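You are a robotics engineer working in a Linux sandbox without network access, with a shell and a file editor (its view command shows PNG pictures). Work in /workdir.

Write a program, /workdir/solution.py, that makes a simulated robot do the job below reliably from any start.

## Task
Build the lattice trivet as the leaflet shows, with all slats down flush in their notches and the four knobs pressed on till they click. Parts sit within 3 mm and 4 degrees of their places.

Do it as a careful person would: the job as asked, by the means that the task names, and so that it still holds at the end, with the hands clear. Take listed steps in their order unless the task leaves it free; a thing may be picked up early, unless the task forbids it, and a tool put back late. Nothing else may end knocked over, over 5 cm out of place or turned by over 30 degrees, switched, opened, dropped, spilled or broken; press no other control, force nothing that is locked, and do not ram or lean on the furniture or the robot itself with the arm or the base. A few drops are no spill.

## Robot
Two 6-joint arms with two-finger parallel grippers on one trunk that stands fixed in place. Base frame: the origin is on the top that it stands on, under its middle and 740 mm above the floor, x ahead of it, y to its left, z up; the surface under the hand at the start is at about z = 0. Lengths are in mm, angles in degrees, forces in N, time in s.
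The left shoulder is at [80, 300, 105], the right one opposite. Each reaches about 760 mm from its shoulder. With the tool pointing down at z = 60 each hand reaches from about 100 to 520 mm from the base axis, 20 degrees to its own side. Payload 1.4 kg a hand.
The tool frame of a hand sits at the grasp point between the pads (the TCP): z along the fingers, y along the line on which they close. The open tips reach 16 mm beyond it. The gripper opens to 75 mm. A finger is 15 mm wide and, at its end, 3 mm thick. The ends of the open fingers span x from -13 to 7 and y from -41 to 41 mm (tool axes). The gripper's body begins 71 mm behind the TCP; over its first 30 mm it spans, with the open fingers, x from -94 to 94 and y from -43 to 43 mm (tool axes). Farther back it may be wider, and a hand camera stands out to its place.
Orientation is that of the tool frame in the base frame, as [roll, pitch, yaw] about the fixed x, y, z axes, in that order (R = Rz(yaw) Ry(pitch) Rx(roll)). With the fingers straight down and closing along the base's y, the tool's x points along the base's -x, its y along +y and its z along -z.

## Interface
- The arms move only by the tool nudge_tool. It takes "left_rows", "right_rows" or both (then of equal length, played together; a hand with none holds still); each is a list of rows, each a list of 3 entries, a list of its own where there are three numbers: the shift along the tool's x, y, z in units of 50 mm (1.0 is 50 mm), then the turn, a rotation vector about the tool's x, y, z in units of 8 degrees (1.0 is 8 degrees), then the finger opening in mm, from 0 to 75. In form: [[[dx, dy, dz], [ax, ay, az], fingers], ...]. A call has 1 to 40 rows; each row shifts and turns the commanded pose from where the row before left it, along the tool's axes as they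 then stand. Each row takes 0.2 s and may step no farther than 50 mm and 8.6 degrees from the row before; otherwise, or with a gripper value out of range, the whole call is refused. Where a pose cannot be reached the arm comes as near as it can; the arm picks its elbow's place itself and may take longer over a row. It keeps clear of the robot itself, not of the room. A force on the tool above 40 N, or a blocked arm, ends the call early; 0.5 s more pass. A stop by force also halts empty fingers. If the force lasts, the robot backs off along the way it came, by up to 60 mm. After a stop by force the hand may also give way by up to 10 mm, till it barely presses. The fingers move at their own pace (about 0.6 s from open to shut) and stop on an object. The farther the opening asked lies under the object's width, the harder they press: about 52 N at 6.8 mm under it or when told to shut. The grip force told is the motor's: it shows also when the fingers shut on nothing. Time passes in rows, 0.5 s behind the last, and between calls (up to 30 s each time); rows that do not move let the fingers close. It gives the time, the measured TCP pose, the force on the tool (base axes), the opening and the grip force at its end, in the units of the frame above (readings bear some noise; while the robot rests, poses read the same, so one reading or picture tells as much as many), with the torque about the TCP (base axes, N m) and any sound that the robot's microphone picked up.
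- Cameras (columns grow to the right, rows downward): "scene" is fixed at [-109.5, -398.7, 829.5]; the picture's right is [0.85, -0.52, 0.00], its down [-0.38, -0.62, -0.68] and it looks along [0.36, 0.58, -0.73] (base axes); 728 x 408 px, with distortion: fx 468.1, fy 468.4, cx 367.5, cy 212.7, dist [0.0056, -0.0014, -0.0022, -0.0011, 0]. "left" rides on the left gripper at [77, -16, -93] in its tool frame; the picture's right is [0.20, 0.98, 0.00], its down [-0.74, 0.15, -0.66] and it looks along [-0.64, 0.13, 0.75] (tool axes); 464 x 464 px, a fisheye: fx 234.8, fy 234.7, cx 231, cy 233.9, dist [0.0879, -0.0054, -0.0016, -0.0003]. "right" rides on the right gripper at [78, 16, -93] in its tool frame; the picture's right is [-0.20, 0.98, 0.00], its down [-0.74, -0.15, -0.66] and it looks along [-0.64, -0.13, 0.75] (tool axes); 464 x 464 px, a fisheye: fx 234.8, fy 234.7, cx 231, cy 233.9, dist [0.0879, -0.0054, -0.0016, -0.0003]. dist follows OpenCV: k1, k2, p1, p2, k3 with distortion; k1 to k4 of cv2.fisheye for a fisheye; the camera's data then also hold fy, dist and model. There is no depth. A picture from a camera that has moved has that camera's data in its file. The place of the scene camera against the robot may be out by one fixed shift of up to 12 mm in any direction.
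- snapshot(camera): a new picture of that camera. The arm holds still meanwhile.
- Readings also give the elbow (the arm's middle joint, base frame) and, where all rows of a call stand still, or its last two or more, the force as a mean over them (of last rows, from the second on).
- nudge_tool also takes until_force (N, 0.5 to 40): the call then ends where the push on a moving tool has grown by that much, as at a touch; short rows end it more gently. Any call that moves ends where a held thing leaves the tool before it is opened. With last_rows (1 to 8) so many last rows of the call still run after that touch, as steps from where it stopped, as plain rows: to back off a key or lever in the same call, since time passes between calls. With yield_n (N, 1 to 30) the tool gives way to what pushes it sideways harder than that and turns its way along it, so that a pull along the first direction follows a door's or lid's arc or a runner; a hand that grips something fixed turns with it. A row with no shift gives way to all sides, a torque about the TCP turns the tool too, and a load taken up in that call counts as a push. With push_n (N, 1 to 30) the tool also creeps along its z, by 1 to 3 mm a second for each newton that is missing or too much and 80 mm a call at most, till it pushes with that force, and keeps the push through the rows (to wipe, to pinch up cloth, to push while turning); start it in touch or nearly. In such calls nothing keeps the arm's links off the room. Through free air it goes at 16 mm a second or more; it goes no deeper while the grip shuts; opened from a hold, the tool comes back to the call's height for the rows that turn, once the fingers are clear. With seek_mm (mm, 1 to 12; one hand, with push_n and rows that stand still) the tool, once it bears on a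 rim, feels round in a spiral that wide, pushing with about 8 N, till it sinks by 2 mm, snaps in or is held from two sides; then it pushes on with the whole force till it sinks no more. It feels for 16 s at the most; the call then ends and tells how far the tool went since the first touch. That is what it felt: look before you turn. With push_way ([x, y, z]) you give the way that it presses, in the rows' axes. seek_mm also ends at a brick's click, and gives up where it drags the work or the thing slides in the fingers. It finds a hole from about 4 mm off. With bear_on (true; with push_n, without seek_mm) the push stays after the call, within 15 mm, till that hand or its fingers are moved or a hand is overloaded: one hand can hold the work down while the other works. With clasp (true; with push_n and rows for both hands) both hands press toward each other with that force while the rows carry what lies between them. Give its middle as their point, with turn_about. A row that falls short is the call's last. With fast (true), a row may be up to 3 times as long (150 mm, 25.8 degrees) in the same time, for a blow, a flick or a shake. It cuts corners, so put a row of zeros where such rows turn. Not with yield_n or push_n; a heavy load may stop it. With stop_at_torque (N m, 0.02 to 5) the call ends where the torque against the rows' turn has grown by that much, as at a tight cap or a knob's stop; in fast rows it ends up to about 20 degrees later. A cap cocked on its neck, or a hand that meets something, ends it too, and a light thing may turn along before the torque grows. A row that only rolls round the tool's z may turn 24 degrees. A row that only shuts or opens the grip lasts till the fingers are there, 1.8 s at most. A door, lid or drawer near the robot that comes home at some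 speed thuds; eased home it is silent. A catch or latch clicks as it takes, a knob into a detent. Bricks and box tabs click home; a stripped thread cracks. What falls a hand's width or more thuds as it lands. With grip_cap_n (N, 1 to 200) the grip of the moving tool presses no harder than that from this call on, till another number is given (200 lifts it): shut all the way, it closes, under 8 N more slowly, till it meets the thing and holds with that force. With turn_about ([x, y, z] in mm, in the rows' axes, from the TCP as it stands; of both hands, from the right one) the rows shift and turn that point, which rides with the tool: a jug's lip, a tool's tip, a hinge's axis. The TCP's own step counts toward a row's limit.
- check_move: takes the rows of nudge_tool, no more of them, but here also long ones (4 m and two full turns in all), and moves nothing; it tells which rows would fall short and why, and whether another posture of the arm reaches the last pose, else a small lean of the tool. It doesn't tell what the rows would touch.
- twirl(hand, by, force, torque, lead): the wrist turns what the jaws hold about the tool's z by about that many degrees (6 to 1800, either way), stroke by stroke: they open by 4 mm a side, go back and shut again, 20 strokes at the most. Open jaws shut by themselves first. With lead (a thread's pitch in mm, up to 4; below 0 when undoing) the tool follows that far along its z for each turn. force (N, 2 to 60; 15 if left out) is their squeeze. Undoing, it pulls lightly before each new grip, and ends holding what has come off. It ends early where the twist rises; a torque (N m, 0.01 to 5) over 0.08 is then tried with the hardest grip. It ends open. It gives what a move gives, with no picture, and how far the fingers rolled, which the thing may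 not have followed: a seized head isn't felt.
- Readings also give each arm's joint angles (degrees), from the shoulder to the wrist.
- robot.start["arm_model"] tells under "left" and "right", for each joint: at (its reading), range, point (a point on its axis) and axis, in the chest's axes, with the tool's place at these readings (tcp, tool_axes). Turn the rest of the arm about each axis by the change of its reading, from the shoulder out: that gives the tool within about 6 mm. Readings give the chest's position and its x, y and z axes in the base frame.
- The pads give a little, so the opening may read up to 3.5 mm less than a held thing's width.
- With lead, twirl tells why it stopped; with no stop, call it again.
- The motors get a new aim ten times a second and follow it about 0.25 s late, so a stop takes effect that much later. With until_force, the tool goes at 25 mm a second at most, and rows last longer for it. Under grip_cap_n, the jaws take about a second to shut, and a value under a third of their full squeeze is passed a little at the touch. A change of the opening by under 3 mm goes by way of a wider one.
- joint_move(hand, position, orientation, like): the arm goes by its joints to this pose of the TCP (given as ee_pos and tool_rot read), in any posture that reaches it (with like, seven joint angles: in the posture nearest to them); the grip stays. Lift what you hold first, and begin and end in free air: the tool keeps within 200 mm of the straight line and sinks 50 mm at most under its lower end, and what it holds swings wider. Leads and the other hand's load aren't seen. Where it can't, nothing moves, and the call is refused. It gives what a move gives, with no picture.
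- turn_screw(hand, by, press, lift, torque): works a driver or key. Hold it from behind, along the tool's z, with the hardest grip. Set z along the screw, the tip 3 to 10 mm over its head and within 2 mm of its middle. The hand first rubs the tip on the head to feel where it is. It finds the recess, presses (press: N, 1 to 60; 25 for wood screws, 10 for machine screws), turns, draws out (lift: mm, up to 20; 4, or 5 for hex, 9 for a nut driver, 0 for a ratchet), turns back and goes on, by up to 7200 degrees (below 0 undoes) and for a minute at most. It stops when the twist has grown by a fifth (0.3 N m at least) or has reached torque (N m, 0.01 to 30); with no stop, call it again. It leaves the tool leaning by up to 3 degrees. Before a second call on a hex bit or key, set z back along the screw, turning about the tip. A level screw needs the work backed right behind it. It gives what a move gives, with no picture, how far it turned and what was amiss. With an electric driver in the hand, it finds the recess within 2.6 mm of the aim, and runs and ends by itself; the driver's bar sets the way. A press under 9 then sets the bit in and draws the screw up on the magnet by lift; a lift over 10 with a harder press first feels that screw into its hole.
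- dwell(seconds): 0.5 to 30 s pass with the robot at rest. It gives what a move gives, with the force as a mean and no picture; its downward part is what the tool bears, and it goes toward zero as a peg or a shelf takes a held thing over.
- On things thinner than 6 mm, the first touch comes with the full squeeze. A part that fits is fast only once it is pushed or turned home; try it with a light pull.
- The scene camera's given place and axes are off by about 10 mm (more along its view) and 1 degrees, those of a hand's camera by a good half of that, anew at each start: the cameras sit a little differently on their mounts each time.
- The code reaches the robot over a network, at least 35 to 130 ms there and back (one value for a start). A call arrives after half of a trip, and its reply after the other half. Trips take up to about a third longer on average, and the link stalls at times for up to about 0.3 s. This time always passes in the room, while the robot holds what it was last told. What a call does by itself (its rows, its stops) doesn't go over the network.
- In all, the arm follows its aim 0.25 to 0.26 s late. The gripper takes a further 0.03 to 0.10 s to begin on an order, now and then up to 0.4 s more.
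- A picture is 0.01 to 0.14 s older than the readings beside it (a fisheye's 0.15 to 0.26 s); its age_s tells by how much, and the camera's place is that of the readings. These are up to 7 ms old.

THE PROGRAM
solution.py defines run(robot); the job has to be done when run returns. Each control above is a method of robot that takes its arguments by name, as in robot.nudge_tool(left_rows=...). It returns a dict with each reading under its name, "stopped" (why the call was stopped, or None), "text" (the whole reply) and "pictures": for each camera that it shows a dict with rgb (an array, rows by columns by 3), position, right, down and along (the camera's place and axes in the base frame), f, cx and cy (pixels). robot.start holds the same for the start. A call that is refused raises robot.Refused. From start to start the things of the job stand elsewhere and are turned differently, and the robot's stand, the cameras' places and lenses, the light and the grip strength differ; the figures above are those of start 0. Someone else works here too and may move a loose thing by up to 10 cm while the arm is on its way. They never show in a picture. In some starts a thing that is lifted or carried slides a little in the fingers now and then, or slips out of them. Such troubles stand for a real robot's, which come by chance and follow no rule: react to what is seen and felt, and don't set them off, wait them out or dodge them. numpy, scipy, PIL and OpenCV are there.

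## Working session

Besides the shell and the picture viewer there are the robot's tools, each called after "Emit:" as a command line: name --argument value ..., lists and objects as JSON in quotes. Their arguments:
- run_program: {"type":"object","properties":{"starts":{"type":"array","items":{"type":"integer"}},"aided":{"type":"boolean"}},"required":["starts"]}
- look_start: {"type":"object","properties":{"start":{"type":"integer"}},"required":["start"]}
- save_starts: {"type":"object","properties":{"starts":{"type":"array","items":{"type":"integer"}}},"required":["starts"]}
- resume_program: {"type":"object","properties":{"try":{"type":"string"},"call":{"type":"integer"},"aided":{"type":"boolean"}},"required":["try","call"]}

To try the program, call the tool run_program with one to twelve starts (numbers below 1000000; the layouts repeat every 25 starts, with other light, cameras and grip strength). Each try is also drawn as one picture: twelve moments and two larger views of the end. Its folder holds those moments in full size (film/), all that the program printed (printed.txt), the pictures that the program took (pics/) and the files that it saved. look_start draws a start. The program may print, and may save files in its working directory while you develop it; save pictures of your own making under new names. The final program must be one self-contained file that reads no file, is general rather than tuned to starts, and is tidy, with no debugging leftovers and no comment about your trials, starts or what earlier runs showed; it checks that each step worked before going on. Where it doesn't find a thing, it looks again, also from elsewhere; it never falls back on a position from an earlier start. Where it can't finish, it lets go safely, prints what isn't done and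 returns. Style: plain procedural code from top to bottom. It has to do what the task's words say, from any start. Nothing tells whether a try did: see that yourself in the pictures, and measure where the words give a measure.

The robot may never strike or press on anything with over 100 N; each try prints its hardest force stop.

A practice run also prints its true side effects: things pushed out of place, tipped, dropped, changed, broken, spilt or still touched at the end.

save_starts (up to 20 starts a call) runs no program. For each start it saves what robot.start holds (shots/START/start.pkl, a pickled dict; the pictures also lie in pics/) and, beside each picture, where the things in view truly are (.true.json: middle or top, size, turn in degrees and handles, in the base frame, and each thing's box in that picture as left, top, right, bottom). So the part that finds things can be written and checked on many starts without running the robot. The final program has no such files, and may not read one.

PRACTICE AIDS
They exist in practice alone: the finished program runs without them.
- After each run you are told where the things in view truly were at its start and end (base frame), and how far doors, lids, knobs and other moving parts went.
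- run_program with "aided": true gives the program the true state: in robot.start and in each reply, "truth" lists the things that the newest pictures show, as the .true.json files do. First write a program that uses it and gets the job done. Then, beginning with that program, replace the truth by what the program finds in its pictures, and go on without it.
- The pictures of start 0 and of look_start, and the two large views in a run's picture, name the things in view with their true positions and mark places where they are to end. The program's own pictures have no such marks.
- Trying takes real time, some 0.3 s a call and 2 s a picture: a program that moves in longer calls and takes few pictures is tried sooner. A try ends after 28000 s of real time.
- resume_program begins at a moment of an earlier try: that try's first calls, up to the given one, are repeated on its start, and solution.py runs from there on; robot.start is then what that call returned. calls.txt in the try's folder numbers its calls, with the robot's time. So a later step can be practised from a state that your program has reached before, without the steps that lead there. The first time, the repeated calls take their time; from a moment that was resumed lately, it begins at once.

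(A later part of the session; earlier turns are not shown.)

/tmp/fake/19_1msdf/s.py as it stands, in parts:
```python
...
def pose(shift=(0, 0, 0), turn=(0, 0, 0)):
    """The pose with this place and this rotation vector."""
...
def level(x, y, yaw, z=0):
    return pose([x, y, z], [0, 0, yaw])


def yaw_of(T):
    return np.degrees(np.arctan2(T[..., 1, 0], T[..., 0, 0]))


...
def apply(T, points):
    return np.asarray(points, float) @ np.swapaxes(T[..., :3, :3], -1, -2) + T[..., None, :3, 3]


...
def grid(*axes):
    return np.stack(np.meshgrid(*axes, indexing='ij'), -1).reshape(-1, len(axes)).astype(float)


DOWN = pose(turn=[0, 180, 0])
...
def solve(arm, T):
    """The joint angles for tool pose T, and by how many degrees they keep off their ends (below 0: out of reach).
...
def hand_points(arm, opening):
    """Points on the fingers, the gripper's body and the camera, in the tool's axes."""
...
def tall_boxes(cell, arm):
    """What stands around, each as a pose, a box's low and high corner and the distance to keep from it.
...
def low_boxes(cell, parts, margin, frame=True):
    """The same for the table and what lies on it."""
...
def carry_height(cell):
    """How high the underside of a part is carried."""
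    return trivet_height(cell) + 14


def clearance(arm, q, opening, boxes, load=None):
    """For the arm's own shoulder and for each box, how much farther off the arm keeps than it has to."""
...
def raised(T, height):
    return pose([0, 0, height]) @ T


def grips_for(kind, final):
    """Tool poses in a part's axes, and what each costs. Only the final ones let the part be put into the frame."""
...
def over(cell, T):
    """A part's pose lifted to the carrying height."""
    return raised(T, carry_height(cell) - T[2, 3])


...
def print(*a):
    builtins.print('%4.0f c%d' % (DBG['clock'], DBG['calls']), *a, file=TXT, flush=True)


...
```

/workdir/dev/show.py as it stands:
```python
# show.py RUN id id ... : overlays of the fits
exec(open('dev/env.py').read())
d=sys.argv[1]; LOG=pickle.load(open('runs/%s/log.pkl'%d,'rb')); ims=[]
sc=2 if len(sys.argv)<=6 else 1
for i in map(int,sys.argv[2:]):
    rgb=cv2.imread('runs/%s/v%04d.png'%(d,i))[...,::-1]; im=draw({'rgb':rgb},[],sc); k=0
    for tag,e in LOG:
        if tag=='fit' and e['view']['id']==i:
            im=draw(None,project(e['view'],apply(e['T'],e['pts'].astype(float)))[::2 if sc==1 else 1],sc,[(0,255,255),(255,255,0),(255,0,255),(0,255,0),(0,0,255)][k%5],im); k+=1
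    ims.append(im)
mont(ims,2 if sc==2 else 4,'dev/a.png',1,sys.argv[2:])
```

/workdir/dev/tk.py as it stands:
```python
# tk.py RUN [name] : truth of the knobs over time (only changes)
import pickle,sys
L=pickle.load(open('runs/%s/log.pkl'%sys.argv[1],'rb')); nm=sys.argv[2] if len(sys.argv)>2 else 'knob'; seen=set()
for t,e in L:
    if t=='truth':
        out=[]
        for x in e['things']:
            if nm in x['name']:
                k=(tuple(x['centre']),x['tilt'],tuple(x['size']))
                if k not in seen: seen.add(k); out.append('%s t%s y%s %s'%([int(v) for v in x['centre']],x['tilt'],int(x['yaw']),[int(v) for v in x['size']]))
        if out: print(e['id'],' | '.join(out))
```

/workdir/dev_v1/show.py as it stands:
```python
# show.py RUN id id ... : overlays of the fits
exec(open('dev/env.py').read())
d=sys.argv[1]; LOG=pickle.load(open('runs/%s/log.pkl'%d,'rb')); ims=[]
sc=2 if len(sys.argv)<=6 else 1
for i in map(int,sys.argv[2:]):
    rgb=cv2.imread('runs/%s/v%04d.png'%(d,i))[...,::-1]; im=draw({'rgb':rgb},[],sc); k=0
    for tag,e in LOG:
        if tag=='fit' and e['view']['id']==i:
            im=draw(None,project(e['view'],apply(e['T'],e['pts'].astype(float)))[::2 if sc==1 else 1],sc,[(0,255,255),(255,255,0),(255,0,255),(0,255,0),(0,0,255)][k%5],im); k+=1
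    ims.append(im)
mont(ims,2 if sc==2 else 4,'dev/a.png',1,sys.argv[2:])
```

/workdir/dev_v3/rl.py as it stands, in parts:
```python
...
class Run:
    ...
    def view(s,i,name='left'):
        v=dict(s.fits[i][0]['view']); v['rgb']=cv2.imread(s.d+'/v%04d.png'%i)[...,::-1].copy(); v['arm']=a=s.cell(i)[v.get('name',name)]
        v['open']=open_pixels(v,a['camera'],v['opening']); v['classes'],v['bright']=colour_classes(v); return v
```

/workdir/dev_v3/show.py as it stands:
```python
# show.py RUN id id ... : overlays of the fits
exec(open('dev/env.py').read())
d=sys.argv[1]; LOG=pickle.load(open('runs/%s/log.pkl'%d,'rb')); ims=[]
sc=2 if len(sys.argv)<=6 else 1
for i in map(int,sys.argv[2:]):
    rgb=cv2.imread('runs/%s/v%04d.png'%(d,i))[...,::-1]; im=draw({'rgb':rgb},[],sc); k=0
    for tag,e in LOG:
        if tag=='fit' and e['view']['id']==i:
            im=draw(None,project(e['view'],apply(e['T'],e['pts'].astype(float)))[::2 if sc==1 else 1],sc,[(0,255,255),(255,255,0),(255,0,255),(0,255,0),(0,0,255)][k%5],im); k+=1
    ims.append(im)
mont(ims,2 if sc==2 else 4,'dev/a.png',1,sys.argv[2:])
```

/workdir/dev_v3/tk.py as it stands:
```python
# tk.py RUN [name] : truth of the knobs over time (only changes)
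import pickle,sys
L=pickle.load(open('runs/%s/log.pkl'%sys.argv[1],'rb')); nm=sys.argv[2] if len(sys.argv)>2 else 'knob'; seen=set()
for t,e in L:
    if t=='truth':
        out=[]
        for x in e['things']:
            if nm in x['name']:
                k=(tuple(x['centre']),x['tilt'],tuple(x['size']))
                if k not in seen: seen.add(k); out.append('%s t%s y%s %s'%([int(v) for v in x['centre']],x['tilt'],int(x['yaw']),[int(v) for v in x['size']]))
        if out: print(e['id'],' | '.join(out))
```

```bash
cd /workdir; for s in 26 47; do echo == $s; tail -n 22 runs/017_start$s/log.txt | cut -c1-170; done; cat dev/lg.sh
```

```text
== 26
  File "solution.py", line 1276, in pick_up
    run_up(arm, T @ grip)
    ~~~~~~^^^^^^^^^^^^^^^
  File "solution.py", line 574, in run_up
    follow(arm, [*back, *np.linspace(q - way, q, 5)[1:]])
    ~~~~~~^^^^^^^^^^^^^^^^^^^^^^^^^^^^^^^^^^^^^^^^^^^^^^^
  File "solution.py", line 1668, in g
    r = f(*a, **k)
  File "solution.py", line 527, in follow
    reply = send(arm, [*led, led[-1], led[-1], led[-1], angles[-1]])
  File "solution.py", line 496, in send
    reply = arm['robot'].nudge_tool(**{arm['name'] + '_rows': rows[first:first + 40]}, **options)
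  File "solution.py", line 1643, in call
    r = getattr(self.robot, name)(**kw)
           ~~~~~~~~~~~~^^
Refused: row 4 steps farther than a row can; nothing moved

1152 c612 END cpu 191
== 47
  File "solution.py", line 1276, in pick_up
    run_up(arm, T @ grip)
    ~~~~~~^^^^^^^^^^^^^^^
  File "solution.py", line 574, in run_up
    follow(arm, [*back, *np.linspace(q - way, q, 5)[1:]])
    ~~~~~~^^^^^^^^^^^^^^^^^^^^^^^^^^^^^^^^^^^^^^^^^^^^^^^
  File "solution.py", line 1668, in g
    r = f(*a, **k)
  File "solution.py", line 527, in follow
    reply = send(arm, [*led, led[-1], led[-1], led[-1], angles[-1]])
  File "solution.py", line 496, in send
    reply = arm['robot'].nudge_tool(**{arm['name'] + '_rows': rows[first:first + 40]}, **options)
  File "solution.py", line 1643, in call
    r = getattr(self.robot, name)(**kw)
           ~~~~~~~~~~~~^^
Refused: row 4 steps farther than a row can; nothing moved

 741 c399 END cpu 127
#!/bin/bash
# lg.sh RUN from to [pattern to drop] : log lines
awk -v a=$2 -v b=$3 '{c=substr($2,2)+0; if (c>=a && c<=b) print}' runs/$1/log.txt | grep -v "${4:-   move\|fit v}" | cut -c1-${W:-200}
```

```bash
cd /workdir; W=190 dev/lg.sh 017_start47 380 399 "fit v" | head -50; echo; W=190 dev/lg.sh 017_start45 425 450 "fit v\|  move" | head -40
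```

```text
 702 c380   MISS [ 1.71  0.69 37.1  -0.2  -0.54  0.02] frame (335,201,49) load [ 4.46  0.03 20.04  0.41 10.08  0.25]
 706 c381    move 7 z61 miss [ 1.15  0.3  -1.16  0.09  0.16  0.07] F [0.3, -0.9, -0.2] w 20.2
 706 c382   MISS [ 1.17 -0.52 11.65  0.25 -0.03  0.06] frame (335,201,49) load [ 4.37  0.07 20.04  0.41 10.08  0.25]
 709 c383    move 7 z61 miss [-1.38 -0.47 -0.18 -0.16 -0.04 -0.26] F [-2.4, 1.7, -1.0] w 20.2
 709 c384   MISS [-0.53  0.02 13.05 -0.34 -0.01 -0.19] frame (334,201,49) load [ 4.36  0.07 20.04  0.41 10.08  0.25]
 713 c385    move 7 z48 miss [ 0.35 -1.21  1.73 -0.25 -0.08 -0.2 ] F [2.7, -0.4, 2.3] w 20.2
 713 c386   MISS [-0.6  -0.47  2.18 -0.07  0.24 -0.18] frame (335,200,49) load [ 4.29  0.1  20.04  0.41 10.08  0.25]
 716 c387    TEXT ['heard: snap']
 716 c387    move 4 z37 miss [ 0.38 -0.79 10.84 -0.34  0.16 -0.16] F [4.9, -0.7, 6.9] w 20.2
 716 c387   HEIGHT [-0.43 -0.91  0.87]
 716 c387   HEIGHT [-0.43 -0.91  0.87]
 716 c387   HEIGHT [-0.43 -0.91  0.87]
 716 c387   PRESSED True
 716 c387   HEIGHT [-0.27 -1.72  0.42]
 718 c388    move 4 z47 miss [ 0.24 -0.81  1.81 -0.45  0.02 -0.07] F [-0.2, -1.0, -0.4] w 20.2
 722 c390    move 6 z84 miss [ 0.38 -0.44 -0.61 -0.3   0.14 -0.01] F [-0.4, 0.9, -0.4] w 37.1
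 722 c390 BUILT knob
 722 c390 PLAN knob left (702,315,-24) x0/l-49 cost 65 False cpu 0.1
 730 c392    move 27 z82 miss [-1.37 -0.56 -2.35 -0.02  0.4   0.08] F [6.0, 0.5, 1.9] w 38.2
 730 c393    parts k(702,315,0)1.12 cpu 0.1
 730 c393       colour knob 0.96 seen 1.00
 730 c393 PLAN knob left (686,324,-24) x0/l-49 cost 47 False cpu 0.1
 733 c394    move 5 z38 miss [ 0.43  2.19 -3.02 -0.5   0.22  0.01] F [1.0, 1.1, -0.2] w 38.2
 736 c395    move 8 z10 miss [-0.54  1.17  1.21 -0.43  0.19 -0.02] F [0.8, 0.8, 0.6] w 38.2
 736 c395   TABLE -5.0 at (686,324,-24)
 738 c396    move 4 z39 miss [ 1.28  1.23  2.17 -0.37 -0.47 -0.03] F [2.4, 0.7, -0.8] w 38.2
 738 c397       colour knob 0.93 seen 1.00
 741 c398    move 7 z13 miss [-0.59 -1.36  2.49 -0.13  0.01 -0.14] F [0.5, -0.6, 0.9] w 38.2
 741 c399 Traceback (most recent call last):
 741 c399 END cpu 127

 809 c425   TABLE 1.6 at (498,322,0)
 811 c427       colour knob 0.68 seen 1.00
 819 c430 TAKEN knob 19.7 [ 1.49  0.03 -0.14 -0.18  0.35 -0.07]
 824 c434   MISS [ 0.15 -1.75 33.09 -0.34  0.27 -0.27] frame (388,162,45) load [  1.84   0.08  21.51  -0.17 -10.35  -0.09]
 828 c436   MISS [ 0.28  1.46 14.38 -0.05 -0.15  0.25] frame (387,160,45) load [  1.65   0.15  21.51  -0.17 -10.35  -0.09]
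 832 c438   MISS [ 0.24 -0.09 14.49  0.03 -0.02 -0.09] frame (387,160,45) load [  1.66   0.16  21.51  -0.17 -10.35  -0.09]
 836 c439    TEXT ['heard: snap']
 836 c440   MISS [-1.   -0.36  1.31 -0.07  0.46 -0.05] frame (388,161,45) load [  1.44   0.17  21.51  -0.17 -10.35  -0.09]
 836 c440   HEIGHT [-1.   -0.36  1.31]
 836 c440   HEIGHT [-1.   -0.36  1.31]
 836 c440   HEIGHT [-1.   -0.36  1.31]
 836 c440   PRESSED True
 836 c440   HEIGHT [-1.38  0.66  1.37]
 843 c443 BUILT knob
 843 c443 PLAN knob left (720,248,-6) x0/l-49 cost 60 False cpu 0.1
 849 c446    parts k(720,248,0)1.09 cpu 0.1
 849 c446       colour knob 0.94 seen 1.00
 849 c446 plan_fetch TROUBLE no knob part is in sight and within reach
 849 c446 knob part: no knob part is in sight and within reach
 849 c447    parts k(720,248,0)1.06 cpu 0.1
```

```bash
cd /workdir; cat dev/env.py dev/rl.py; cat > /tmp/r1.py <<'E'
import sys; sys.path.insert(0,'/workdir/dev')
from env import *
from rl import *
r=Run('017_start45')
st=[k for t,k in r.log if t=='state'][-1]['cell']
arm=st['left']
print(arm['point'], arm['range'], arm['errors'], arm['tool'])
for lean in range(-40,-80,-3):
    nil=0
    grip=pose([0,0,9.3])@DOWN@pose(turn=[0,lean,0])@inv(pose([1.5,0,12]))
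    best=None
    for yaw in (0,180):
        for rad in range(560,780,2):
            T=level(arm['point'][0,0]+rad,arm['point'][0,1],yaw)@grip
            q,sp=solve(arm,T)
            if sp>0: best=(yaw,rad,sp.round(1),q.round(0))
    pts=apply(grip,hand_points(arm,38))
    print(lean,best,'lowest',pts[:,2].min().round(1),hand_points(arm,38)[pts[:,2].argmin()].round(0), 'body', pts[24:,2].min().round(1))
E
python3 /tmp/r1.py
```

```text
import sys,glob,json,pickle,time; sys.path.insert(0,'dev')
for f in sorted(glob.glob('dev/p[0-9]_*.py')): exec(compile(open(f).read(),f,'exec'),globals())
from mont import mont
np.set_printoptions(precision=2, suppress=True, linewidth=200)
def draw(view,uv,scale=2,col=(0,255,255),im=None):
    if im is None: im=cv2.resize(np.ascontiguousarray(view['rgb'][...,::-1]).astype(np.uint8),None,fx=scale,fy=scale,interpolation=cv2.INTER_CUBIC)
    for u,v in np.reshape(uv,(-1,2)):
        x,y=int(round((u+.5)*scale-.5)),int(round((v+.5)*scale-.5))
        if 0<=x<im.shape[1] and 0<=y<im.shape[0]: im[y,x]=col; im[y,min(x+1,im.shape[1]-1)]=col
    return im
def truth(n):
    th={}
    for k in (n%25,n%25+25):
        for f in glob.glob('shots/%d/pics/*.true.json'%k):
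            for t in json.load(open(f))['things']: th[(t['name'],tuple(t['centre']))]=t
    for d in glob.glob('runs/011_start*'):
        if int(d.split('start')[1])%25==n%25:
            for tag,e in pickle.load(open(d+'/log.pkl','rb'))[:9]:
                for t in (e.get('truth') or []): th[(t['name'],tuple(t['centre']))]=t
    return list(th.values())
# load a run's views
exec(open('dev/env.py').read())
class Run:
    def __init__(s,d):
        s.d='runs/'+d; s.LOG=pickle.load(open(s.d+'/log.pkl','rb'))
        s.states=[e for t,e in s.LOG if t=='state']; s.fits={}
        for t,e in s.LOG:
            if t=='fit': s.fits.setdefault(e['view']['id'],[]).append(e)
    def cell(s,i):
        c=[e for e in s.states if e['id']<=i]; return (c[-1] if c else s.states[0])['cell']
    def view(s,i,name='left'):
        v=dict(s.fits[i][0]['view']); v['rgb']=cv2.imread(s.d+'/v%04d.png'%i)[...,::-1].copy(); v['arm']=a=s.cell(i)[v.get('name',name)]
        v['open']=open_pixels(v,a['camera'],v['opening']); v['classes'],v['bright']=colour_classes(v); return vTraceback (most recent call last):
  File "/tmp/r1.py", line 5, in <module>
    st=[k for t,k in r.log if t=='state'][-1]['cell']
                     ^^^^^
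AttributeError: 'Run' object has no attribute 'log'. Did you mean: 'LOG'?
```

```bash
cd /workdir; sed -i "s/st=\[k for t,k in r.log if t=='state'\]\[-1\]\['cell'\]/st=r.states[-1]['cell']/" /tmp/r1.py; python3 /tmp/r1.py; python3 dev/tk.py 017_start45 knob | tail -n 8 | cut -c1-200
```

```text
[[ 60.   300.    64.  ]
 [ 80.   300.   104.9 ]
 [ 79.97 300.   368.95]
 [325.01 300.   428.93]
 [399.01 300.   468.4 ]
 [434.32 300.   428.93]] [[-148.  173.]
 [ -88.  118.]
 [   2.  175.]
 [ -88.   88.]
 [   2.  178.]
 [-118.  118.]] [ 0.04  0.32 -0.11  0.71  1.3  -2.1   0.25  0.14 -0.13] [[  0.     0.     1.   565.37]
 [  0.     1.     0.   300.  ]
 [ -1.     0.     0.   384.87]
 [  0.     0.     0.     1.  ]]
-40 (0, 646, np.float64(0.9), array([ 0., 71., 23., 46., 90.,  0.])) lowest 2.7 [  7. -19.  16.] body 2.7
-43 (0, 660, np.float64(0.5), array([ 0., 73., 21., 43., 90.,  0.])) lowest 2.6 [  7. -19.  16.] body 2.6
-46 (0, 672, np.float64(0.9), array([ 0., 73., 23., 38., 90.,  0.])) lowest 2.6 [  7. -19.  16.] body 2.6
-49 (0, 686, np.float64(0.1), array([ 0., 77., 17., 37., 90.,  0.])) lowest 2.5 [  7. -19.  16.] body 2.5
-52 (0, 698, np.float64(0.1), array([ 0., 78., 17., 33., 90.,  0.])) lowest -2.2 [ 99.  -6. -94.] body -2.2
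-55 (0, 708, np.float64(0.8), array([ 0., 76., 23., 26., 90.,  0.])) lowest -9.7 [ 99.  -6. -94.] body -9.7
-58 (0, 720, np.float64(0.2), array([ 0., 79., 19., 24., 90.,  0.])) lowest -17.2 [ 99.  -6. -94.] body -17.2
-61 (0, 730, np.float64(0.3), array([ 0., 80., 19., 20., 90.,  0.])) lowest -24.6 [ 99.  -6. -94.] body -24.6
-64 (0, 740, np.float64(0.1), array([ 0., 83., 16., 17., 90.,  0.])) lowest -31.9 [ 99.  -6. -94.] body -31.9
-67 (0, 748, np.float64(0.4), array([ 0., 82., 20., 11., 90.,  0.])) lowest -39.0 [ 99.  -6. -94.] body -39.0
-70 (0, 756, np.float64(0.4), array([ 0., 83., 20.,  7., 90.,  0.])) lowest -46.1 [ 99.  -6. -94.] body -46.1
-73 (0, 762, np.float64(0.9), array([ 0., 83., 24.,  1., 90.,  0.])) lowest -53.0 [ 99.  -6. -94.] body -53.0
-76 (0, 770, np.float64(0.0), array([ 0., 88., 16.,  0., 90.,  0.])) lowest -59.7 [ 99.  -6. -94.] body -59.7
-79 (0, 774, np.float64(0.7), array([ 0., 86., 22., -7., 90.,  0.])) lowest -66.3 [ 99.  -6. -94.] body -66.3
402 [532, 177, 39] t0 y56 [22, 21, 22] | [605, 207, 11] t0 y48 [22, 21, 22]
416 [498, 318, 76] t0 y75 [22, 21, 22]
423 [498, 318, 11] t0 y75 [22, 21, 22]
434 [371, 13, 71] t0 y29 [22, 21, 22]
436 [374, 16, 52] t1 y29 [22, 21, 22]
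438 [372, 15, 52] t1 y29 [22, 21, 22]
440 [371, 15, 39] t0 y29 [22, 21, 22]
446 [371, 16, 39] t0 y29 [22, 21, 22]
```

```bash
cd /workdir; cat > /tmp/r2.py <<'E'
import sys; sys.path.insert(0,'/workdir/dev')
exec(open('dev/rl.py').read())
r=Run('017_start45')
cell=r.cell(446); arm=cell['left']
v=r.view(446)
f=r.fits[446][-1]
T=v['pose']@f['T']; print('measured',T[:3,3], 'cam',v['pose'][:3,3])
print('leaflet',cell['leaflet'][:3,3],yaw_of(cell['leaflet']))
print([ (p['kind'],p['pose'][:3,3]) for p in cell['parts']])
grips,costs=grips_for('knob',False)
for xy in [(720,248),T[:2,3],(716,241)]:
    P=level(*xy,0)
    turned = P @ pose(turn=grid([0], [0], np.arange(0, 360, 6)))
    tools = turned[:, None] @ grips
    (q, over), spare = solve(arm, np.array([tools, raised(tools, carry_height(cell))]))
    able=spare.min(0)>2.5
    print(xy,'able',able.sum())
    room = clearance(arm, np.array([q[able], over[able]]), 38, tall_boxes(cell, arm)).min(0)
    near = clearance(arm, q[able], 38, low_boxes(cell,[],1))[:,1:]
    for i,(a,b) in enumerate(np.argwhere(able)): print('  yaw',a*6,'lean',-52+3*b,'spare',spare[:,a,b].round(1),'room',room[i].round(0)[:3],'near',near[i].round(1))
E
python3 /tmp/r2.py | cut -c1-170 | head -60
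```

```text
measured [733.6 248.3   0. ] cam [579.14 241.24  72.  ]
leaflet [410. -38.   0.] -40.0
[('knob', array([720. , 247.5,   0. ]))]
(720, 248) able 10
  yaw 0 lean -52 spare [17.5  9.1] room [171.  90. 465.] near [ -3.2 263.4 524.8  46.5]
  yaw 0 lean -49 spare [11.6  2.9] room [173.  90. 468.] near [  1.5 259.4 522.4  46.4]
  yaw 6 lean -52 spare [16.3  7.9] room [172.  78. 460.] near [ -3.2 262.1 519.7  41.1]
  yaw 12 lean -52 spare [14.2  5.8] room [173.  69. 457.] near [ -3.2 260.  514.   40.4]
  yaw 18 lean -52 spare [11.1  2.8] room [174.  63. 453.] near [ -3.2 256.7 507.6  40.1]
  yaw 336 lean -52 spare [12.8  4.4] room [173. 142. 488.] near [ -3.2 260.4 540.4  88.1]
  yaw 342 lean -52 spare [15.4  7. ] room [172. 132. 481.] near [ -3.2 262.4 537.3  76.1]
  yaw 348 lean -52 spare [17.   8.7] room [171. 117. 475.] near [ -3.2 263.5 533.6  65. ]
  yaw 354 lean -52 spare [17.7  9.4] room [171. 103. 470.] near [ -3.2 263.8 529.5  55.1]
  yaw 354 lean -49 spare [11.8  3.1] room [173. 103. 473.] near [  1.5 259.9 526.8  55. ]
[733.6 248.3] able 2
  yaw 0 lean -52 spare [10.9  2.7] room [174.  96. 470.] near [ -3.2 257.4 521.3  56.9]
  yaw 354 lean -52 spare [11.1  2.9] room [174. 108. 475.] near [ -3.2 257.9 526.1  64.9]
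(716, 241) able 14
  yaw 0 lean -52 spare [19.1 10.6] room [171.  82. 461.] near [ -3.2 264.4 522.9  38.7]
  yaw 0 lean -49 spare [13.2  4.4] room [173.  82. 464.] near [  1.5 260.7 520.6  38.6]
  yaw 6 lean -52 spare [17.8  9.4] room [171.  70. 457.] near [ -3.2 263.1 517.7  34.2]
  yaw 6 lean -49 spare [12.   3.2] room [173.  71. 460.] near [  1.5 259.3 515.5  34.3]
  yaw 12 lean -52 spare [15.5  7.2] room [172.  61. 453.] near [ -3.2 260.9 512.   35.4]
  yaw 18 lean -52 spare [12.4  4. ] room [173.  55. 449.] near [ -3.2 257.6 505.6  33.3]
  yaw 330 lean -52 spare [11.3  2.9] room [174. 141. 491.] near [ -3.2 259.2 541.1  93.3]
  yaw 336 lean -52 spare [14.7  6.3] room [172. 134. 484.] near [ -3.2 262.1 538.6  80.3]
  yaw 342 lean -52 spare [17.2  8.8] room [171. 124. 477.] near [ -3.2 263.9 535.5  68.3]
  yaw 342 lean -49 spare [11.4  2.7] room [173. 125. 479.] near [  1.5 260.  532.4  68.2]
  yaw 348 lean -52 spare [18.8 10.4] room [171. 109. 471.] near [ -3.2 264.8 531.8  57.2]
  yaw 348 lean -49 spare [12.9  4.2] room [173. 110. 474.] near [  1.5 261.1 529.   57.2]
  yaw 354 lean -52 spare [19.4 11. ] room [170.  95. 466.] near [ -3.2 265.  527.5  47.3]
  yaw 354 lean -49 spare [13.5  4.7] room [173.  96. 469.] near [  1.5 261.3 525.   47.2]
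```

View /workdir/runs/017_start45/v0446.png

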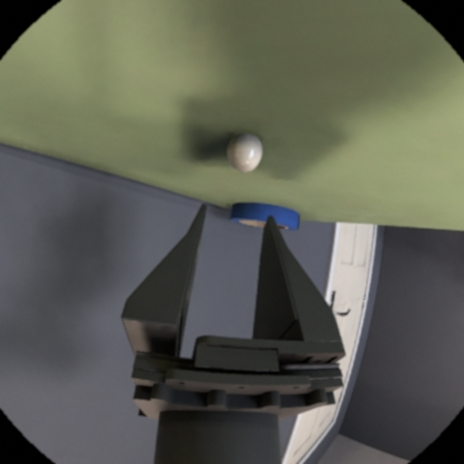

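```bash
cd /workdir; W=170 dev/lg.sh 017_start26 380 410 "fit v" | head -50; echo; W=170 dev/lg.sh 017_start26 474 490 "fit v\|  move" | head -30;  echo; W=170 dev/lg.sh 017_start26 578 612 "fit v" | head -50
```

```text
 700 c381    move 10 z150 miss [ 1.44 -0.97 -1.2  -0.35  0.1  -0.3 ] F [1.6, 1.3, 0.5] w 75.0
 700 c382    parts r(225,78,128)0.41 k(710,340,0)1.05 k(-30,-158,0)0.96 k(615,330,0)0.96 k(-25,-175,0)0.77 cpu 0.3
 700 c382 KNOWN right [ 1.01  0.12 -0.61 -4.59  0.51  0.4   0.34  0.03 -0.55] cam [ 0.85  2.63  3.36 -0.24  0.02  0.52] frame (350,140,44) leaflet (536,132,-35) cpu 5.5
 700 c382 PLAN red left (225,78,-53) x-80/l-4 cost 60 False cpu 0.1
 710 c384    move 21 z375 miss [-0.51  0.29  3.71  0.02 -1.38 -0.04] F [-0.9, 0.3, -1.6] w 75.0
 714 c386    move 15 z71 miss [-0.49 -0.71 -0.52 -0.34  0.33 -0.09] F [0.5, 0.8, -0.2] w 28.1
 714 c387    parts r(228,70,135)0.45 k(710,340,0)1.05 k(-30,-158,0)0.96 k(615,330,0)0.95 k(-25,-175,0)0.77 cpu 0.2
 714 c387       colour red 0.97 seen 0.39
 714 c387 PLAN red left (226,64,-48) x0/l4 cost 37 False cpu 0.1
 718 c389    move 7 z71 miss [-0.21  0.22 -0.18 -0.15  0.08  0.01] F [-0.4, 0.1, 0.1] w 28.1
 718 c390    parts r(225,70,132)0.80 k(710,340,0)1.05 k(-30,-158,0)0.96 k(615,330,0)0.94 k(-25,-175,0)0.77 cpu 0.4
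 718 c390       colour red 0.79 seen 0.94
 718 c390 PLAN red left (224,67,-48) x0/l4 cost 37 False cpu 0.1
 722 c391    move 3 z49 miss [ 0.   -0.4  -0.21 -0.08  0.15 -0.02] F [0.6, -1.3, 0.0] w 28.1
 722 c392       colour red 0.84 seen 0.93
 725 c393    move 7 z22 miss [-0.32 -1.29 21.18 -0.62 -0.37 -0.27] F [0.3, -4.1, 15.3] w 28.1
 726 c394 pick_up TROUBLE the fingers closed to 0.0 mm
 726 c394 take TROUBLE the fingers closed to 0.0 mm
 726 c394 red part: the fingers closed to 0.0 mm
 730 c396    move 7 z70 miss [ 0.4  -0.27  0.44  0.18 -0.21 -0.7 ] F [1.0, -2.3, 1.0] w 28.0
 730 c397    parts r(230,65,132)0.85 k(710,340,0)1.05 k(-30,-158,0)0.96 k(615,330,0)0.94 k(-25,-175,0)0.77 cpu 0.4
 730 c397 PLAN red left (230,65,-48) x-79/l-20 cost 58 False cpu 0.1
 734 c399    move 8 z71 miss [-0.42  0.1   0.5  -0.35 -0.07 -0.07] F [-0.6, 0.3, 0.4] w 28.0
 734 c400    parts r(228,68,132)0.96 k(710,340,0)1.05 k(-30,-158,0)0.96 k(615,330,0)0.93 k(-25,-175,0)0.77 cpu 0.3
 734 c400       colour red 0.97 seen 0.39
 734 c400 PLAN red left (227,64,-47) x40/l-4 cost 41 False cpu 0.1
 738 c402    move 8 z71 miss [-1.94  0.5  -0.91 -0.    0.07 -0.27] F [-1.0, 1.5, -0.8] w 28.0
 738 c403    parts r(228,68,132)0.93 k(710,340,0)1.05 k(-30,-158,0)0.96 k(615,330,0)0.93 k(-25,-175,0)0.77 cpu 0.3
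 738 c403       colour red 0.79 seen 0.85
 738 c403 PLAN red left (226,65,-47) x40/l-4 cost 41 False cpu 0.1
 741 c404    move 4 z47 miss [-1.96  0.08 -2.37  0.14  0.06 -0.27] F [-1.1, -0.1, -1.8] w 28.0
 741 c405       colour red 0.84 seen 0.86
 745 c406    move 7 z20 miss [-2.91  1.51 22.95 -0.15 -0.44 -0.26] F [-1.0, -2.7, 14.0] w 28.0
 746 c407 pick_up TROUBLE the fingers closed to 0.0 mm
 746 c407 take TROUBLE the fingers closed to 0.0 mm
 746 c407 red part: the fingers closed to 0.0 mm
 751 c409    move 7 z70 miss [ 1.17  1.93 -0.01  0.43 -0.35 -0.44] F [1.2, -1.3, -0.1] w 28.1
 751 c410    parts r(225,68,132)0.91 k(710,340,0)1.05 k(-30,-158,0)0.96 k(615,330,0)0.93 k(-25,-175,0)0.77 cpu 0.3
 751 c410 PLAN red left (225,68,-48) x80/l-4 cost 49 False cpu 0.1

 875 c475   MISS [-0.45 -0.08 -0.65 -0.09  0.43 -0.02] frame (359,148,44) load [-38.73  -0.13  27.76   0.14  -3.75   0.1 ]
 883 c480       colour red 0.97 seen 0.42
 883 c480 PLACED red [ 0.62 -0.07 -0.34  0.05  0.07 -0.03]
 883 c480 BUILT red
 883 c480 PLAN knob right (-25,-175,96) x4/l-1 cost 37 False cpu 0.4
 889 c482 travel TROUBLE there is no free way
 889 c482 knob part: there is no free way
 889 c482 PLAN knob right (-30,-158,78) x4/l-7 cost 40 False cpu 0.4
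 889 c482 travel TROUBLE there is no free way
 889 c482 knob part: there is no free way
 889 c482 PLAN knob right (-30,-158,126) x4/l11 cost 41 False cpu 0.5
 889 c482 travel TROUBLE there is no free way
 889 c482 knob part: there is no free way
 889 c482 PLAN knob left (615,330,6) x2/l-31 cost 42 False cpu 0.6
 899 c485    parts k(582,295,0)1.24 k(612,332,0)1.08 k(710,340,0)1.06 k(552,238,0)0.99 cpu 0.1
 899 c485       colour knob 0.83 seen 1.00
 899 c485 PLAN knob left (552,238,108) x4/l10 cost 11 True cpu 0.1
 905 c488    parts k(552,235,0)1.18 k(582,292,0)1.00 k(618,328,0)0.96 k(-30,-158,0)0.96 cpu 0.1
 905 c488       colour knob 0.91 seen 1.00
 905 c488 PLAN knob left (554,233,108) x4/l10 cost 7 True cpu 0.1
 911 c490   TABLE -3.5 at (554,233,108)

1088 c578    move 4 z50 miss [ 0.35  0.25  1.5  -0.16  0.22  0.05] F [1.9, -1.4, -0.2] w 19.9
1092 c580    move 6 z84 miss [-0.27  0.77 -2.16  0.06  0.42 -0.04] F [-1.3, 0.3, -0.6] w 36.9
1092 c580 BUILT knob
1092 c580 PLAN knob left (715,340,-12) x0/l-49 cost 67 False cpu 0.1
1100 c582    move 29 z82 miss [ 2.12 -0.75  3.68  0.24 -0.62 -0.13] F [5.4, 0.9, 1.9] w 37.7
1100 c583    parts k(715,340,0)1.06 cpu 0.1
1100 c583       colour knob 0.95 seen 1.00
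1100 c583 PLAN knob left (702,339,-18) x0/l-49 cost 57 False cpu 0.2
1103 c584    move 5 z38 miss [-0.56 -1.21 -5.43 -0.2   0.68  0.08] F [6.8, 0.9, 0.3] w 37.7
1106 c585    move 8 z10 miss [ 0.18 -0.43  2.6  -0.18 -0.07  0.08] F [1.1, 0.1, 0.2] w 37.7
1106 c585   TABLE -3.6 at (702,339,-18)
1109 c586    move 4 z41 miss [-1.04 -0.81 -5.72 -0.21  0.47  0.16] F [-0.2, -1.0, -0.4] w 37.7
1109 c587       colour knob 0.92 seen 1.00
1112 c588    move 7 z15 miss [ 0.54  0.46  3.9  -0.15 -0.18  0.16] F [0.4, -0.1, 0.1] w 37.7
1114 c589    move 7 z15 miss [-0.09  0.56 -0.39  0.07 -0.15  0.08] F [-5.9, 0.2, -0.1] w 37.7
1116 c590 pick_up TROUBLE the fingers closed to 0.0 mm
1116 c590 take TROUBLE the fingers closed to 0.0 mm
1116 c590 knob part: the fingers closed to 0.0 mm
1120 c592    move 9 z77 miss [-0.15  0.3  -5.92  0.02  0.5   0.08] F [-2.7, 0.4, -1.3] w 27.8
1120 c593    parts k(712,340,0)1.05 cpu 0.1
1120 c593 PLAN knob left (712,340,-12) x0/l-49 cost 81 False cpu 0.1
1123 c595    move 5 z82 miss [ 0.1  -0.04  3.12  0.12 -0.29  0.14] F [-9.4, -1.7, -2.9] w 37.9
1123 c596    parts k(712,340,0)1.01 cpu 0.1
1123 c596       colour knob 0.94 seen 1.00
1123 c596 PLAN knob left (708,334,-18) x0/l-49 cost 80 False cpu 0.1
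1126 c597    move 5 z38 miss [-1.35 -0.41 -5.96  0.17  0.56  0.24] F [-2.9, -0.1, -0.9] w 37.9
1129 c598    move 8 z10 miss [ 0.7  -0.43  5.45  0.28 -0.33  0.19] F [0.1, -0.9, 1.1] w 37.9
1129 c598   TABLE -0.7 at (708,334,-18)
1132 c599    move 5 z44 miss [-1.21 -0.2  -3.93  0.16  0.35  0.21] F [2.1, -0.3, -0.4] w 37.9
1132 c600       colour knob 0.94 seen 1.00
1132 c600 take TROUBLE the knob part has gone
1132 c600 knob part: the knob part has gone
1135 c601    move 6 z77 miss [ 0.38  0.53  4.33  0.18 -0.4   0.21] F [-10.0, -1.9, -2.8] w 37.9
1135 c602    parts k(712,338,0)1.03 cpu 0.1
1135 c602 PLAN knob left (712,338,-12) x0/l-49 cost 99 False cpu 0.1
1138 c604    move 5 z82 miss [-0.1   0.65  1.31  0.1  -0.08 -0.04] F [1.7, 0.9, 0.4] w 37.9
1138 c605    parts k(710,338,0)1.05 cpu 0.1
1138 c605       colour knob 0.92 seen 1.00
1138 c605 PLAN knob left (708,333,-18) x0/l-49 cost 96 False cpu 0.1
1141 c606    move 5 z38 miss [ 0.15 -0.06 -1.5  -0.21  0.06 -0.19] F [-1.7, -1.0, -0.7] w 37.9
1144 c607    move 8 z10 miss [ 0.39  0.23  3.82 -0.19 -0.27 -0.24] F [-6.1, -1.8, -0.8] w 37.9
1144 c607   TABLE -2.3 at (708,333,-18)
1146 c608    move 5 z42 miss [-1.22 -0.15 -2.95 -0.27  0.5  -0.22] F [-0.9, -0.2, -0.2] w 37.9
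1146 c609       colour knob 0.91 seen 1.00
1149 c610    move 7 z16 miss [-0.1  -0.46  3.61 -0.05 -0.11 -0.17] F [0.1, 0.3, -0.3] w 37.9
1152 c611    move 7 z16 miss [ 0.28  1.65  1.78  0.1  -0.06 -0.12] F [1.1, -0.4, 0.4] w 37.9
1152 c612 Traceback (most recent call last):
1152 c612 END cpu 191
```

```bash
cd /workdir; python3 dev/tk.py 017_start26 short | awk '$1>=340 && $1<=420' | cut -c1-260; python3 dev/tk.py 017_start26 frame | cut -c1-100 | head -12;  python3 dev/tk.py 017_start26 knob | tail -n 12 | cut -c1-200; python3 dev/show.py 017_start26 392 405 587 600
```

```text
351 [316, 117, 62] t1 y-46 [200, 12, 20]
353 [316, 117, 41] t1 y-46 [200, 12, 20]
355 [315, 116, 41] t1 y-46 [200, 12, 20]
357 [317, 115, 44] t0 y-46 [200, 12, 20]
360 [317, 115, 18] t0 y-46 [200, 12, 20]
410 [408, 201, 18] t0 y-46 [200, 12, 20] | [298, 96, 18] t0 y-46 [200, 12, 20] | [325, 123, 18] t0 y-46 [200, 12, 20] | [353, 149, 18] t0 y-46 [200, 12, 20]
7 [322, 195, 18] t0 y-137 [250, 200, 36]
34 [345, 141, 18] t0 y-136 [250, 200, 36]
410 [353, 149, 18] t0 y-136 [250, 200, 36]
540 [353, 148, 18] t0 y-137 [250, 200, 36]
529 [497, 162, 49] t1 y41 [22, 21, 22]
531 [498, 161, 50] t1 y40 [22, 21, 22]
533 [498, 161, 40] t1 y40 [22, 21, 22]
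540 [498, 160, 39] t0 y40 [22, 21, 22]
552 [496, 321, 79] t0 y37 [22, 21, 22]
559 [496, 321, 11] t0 y37 [22, 21, 22]
570 [333, 5, 74] t1 y-10 [22, 21, 22]
572 [332, 5, 51] t1 y-9 [22, 21, 22]
574 [333, 3, 52] t1 y-10 [22, 21, 22]
576 [333, 4, 40] t1 y-10 [22, 21, 22]
583 [333, 4, 39] t0 y-10 [22, 21, 22]
593 [717, 333, 11] t0 y28 [22, 21, 22]
```

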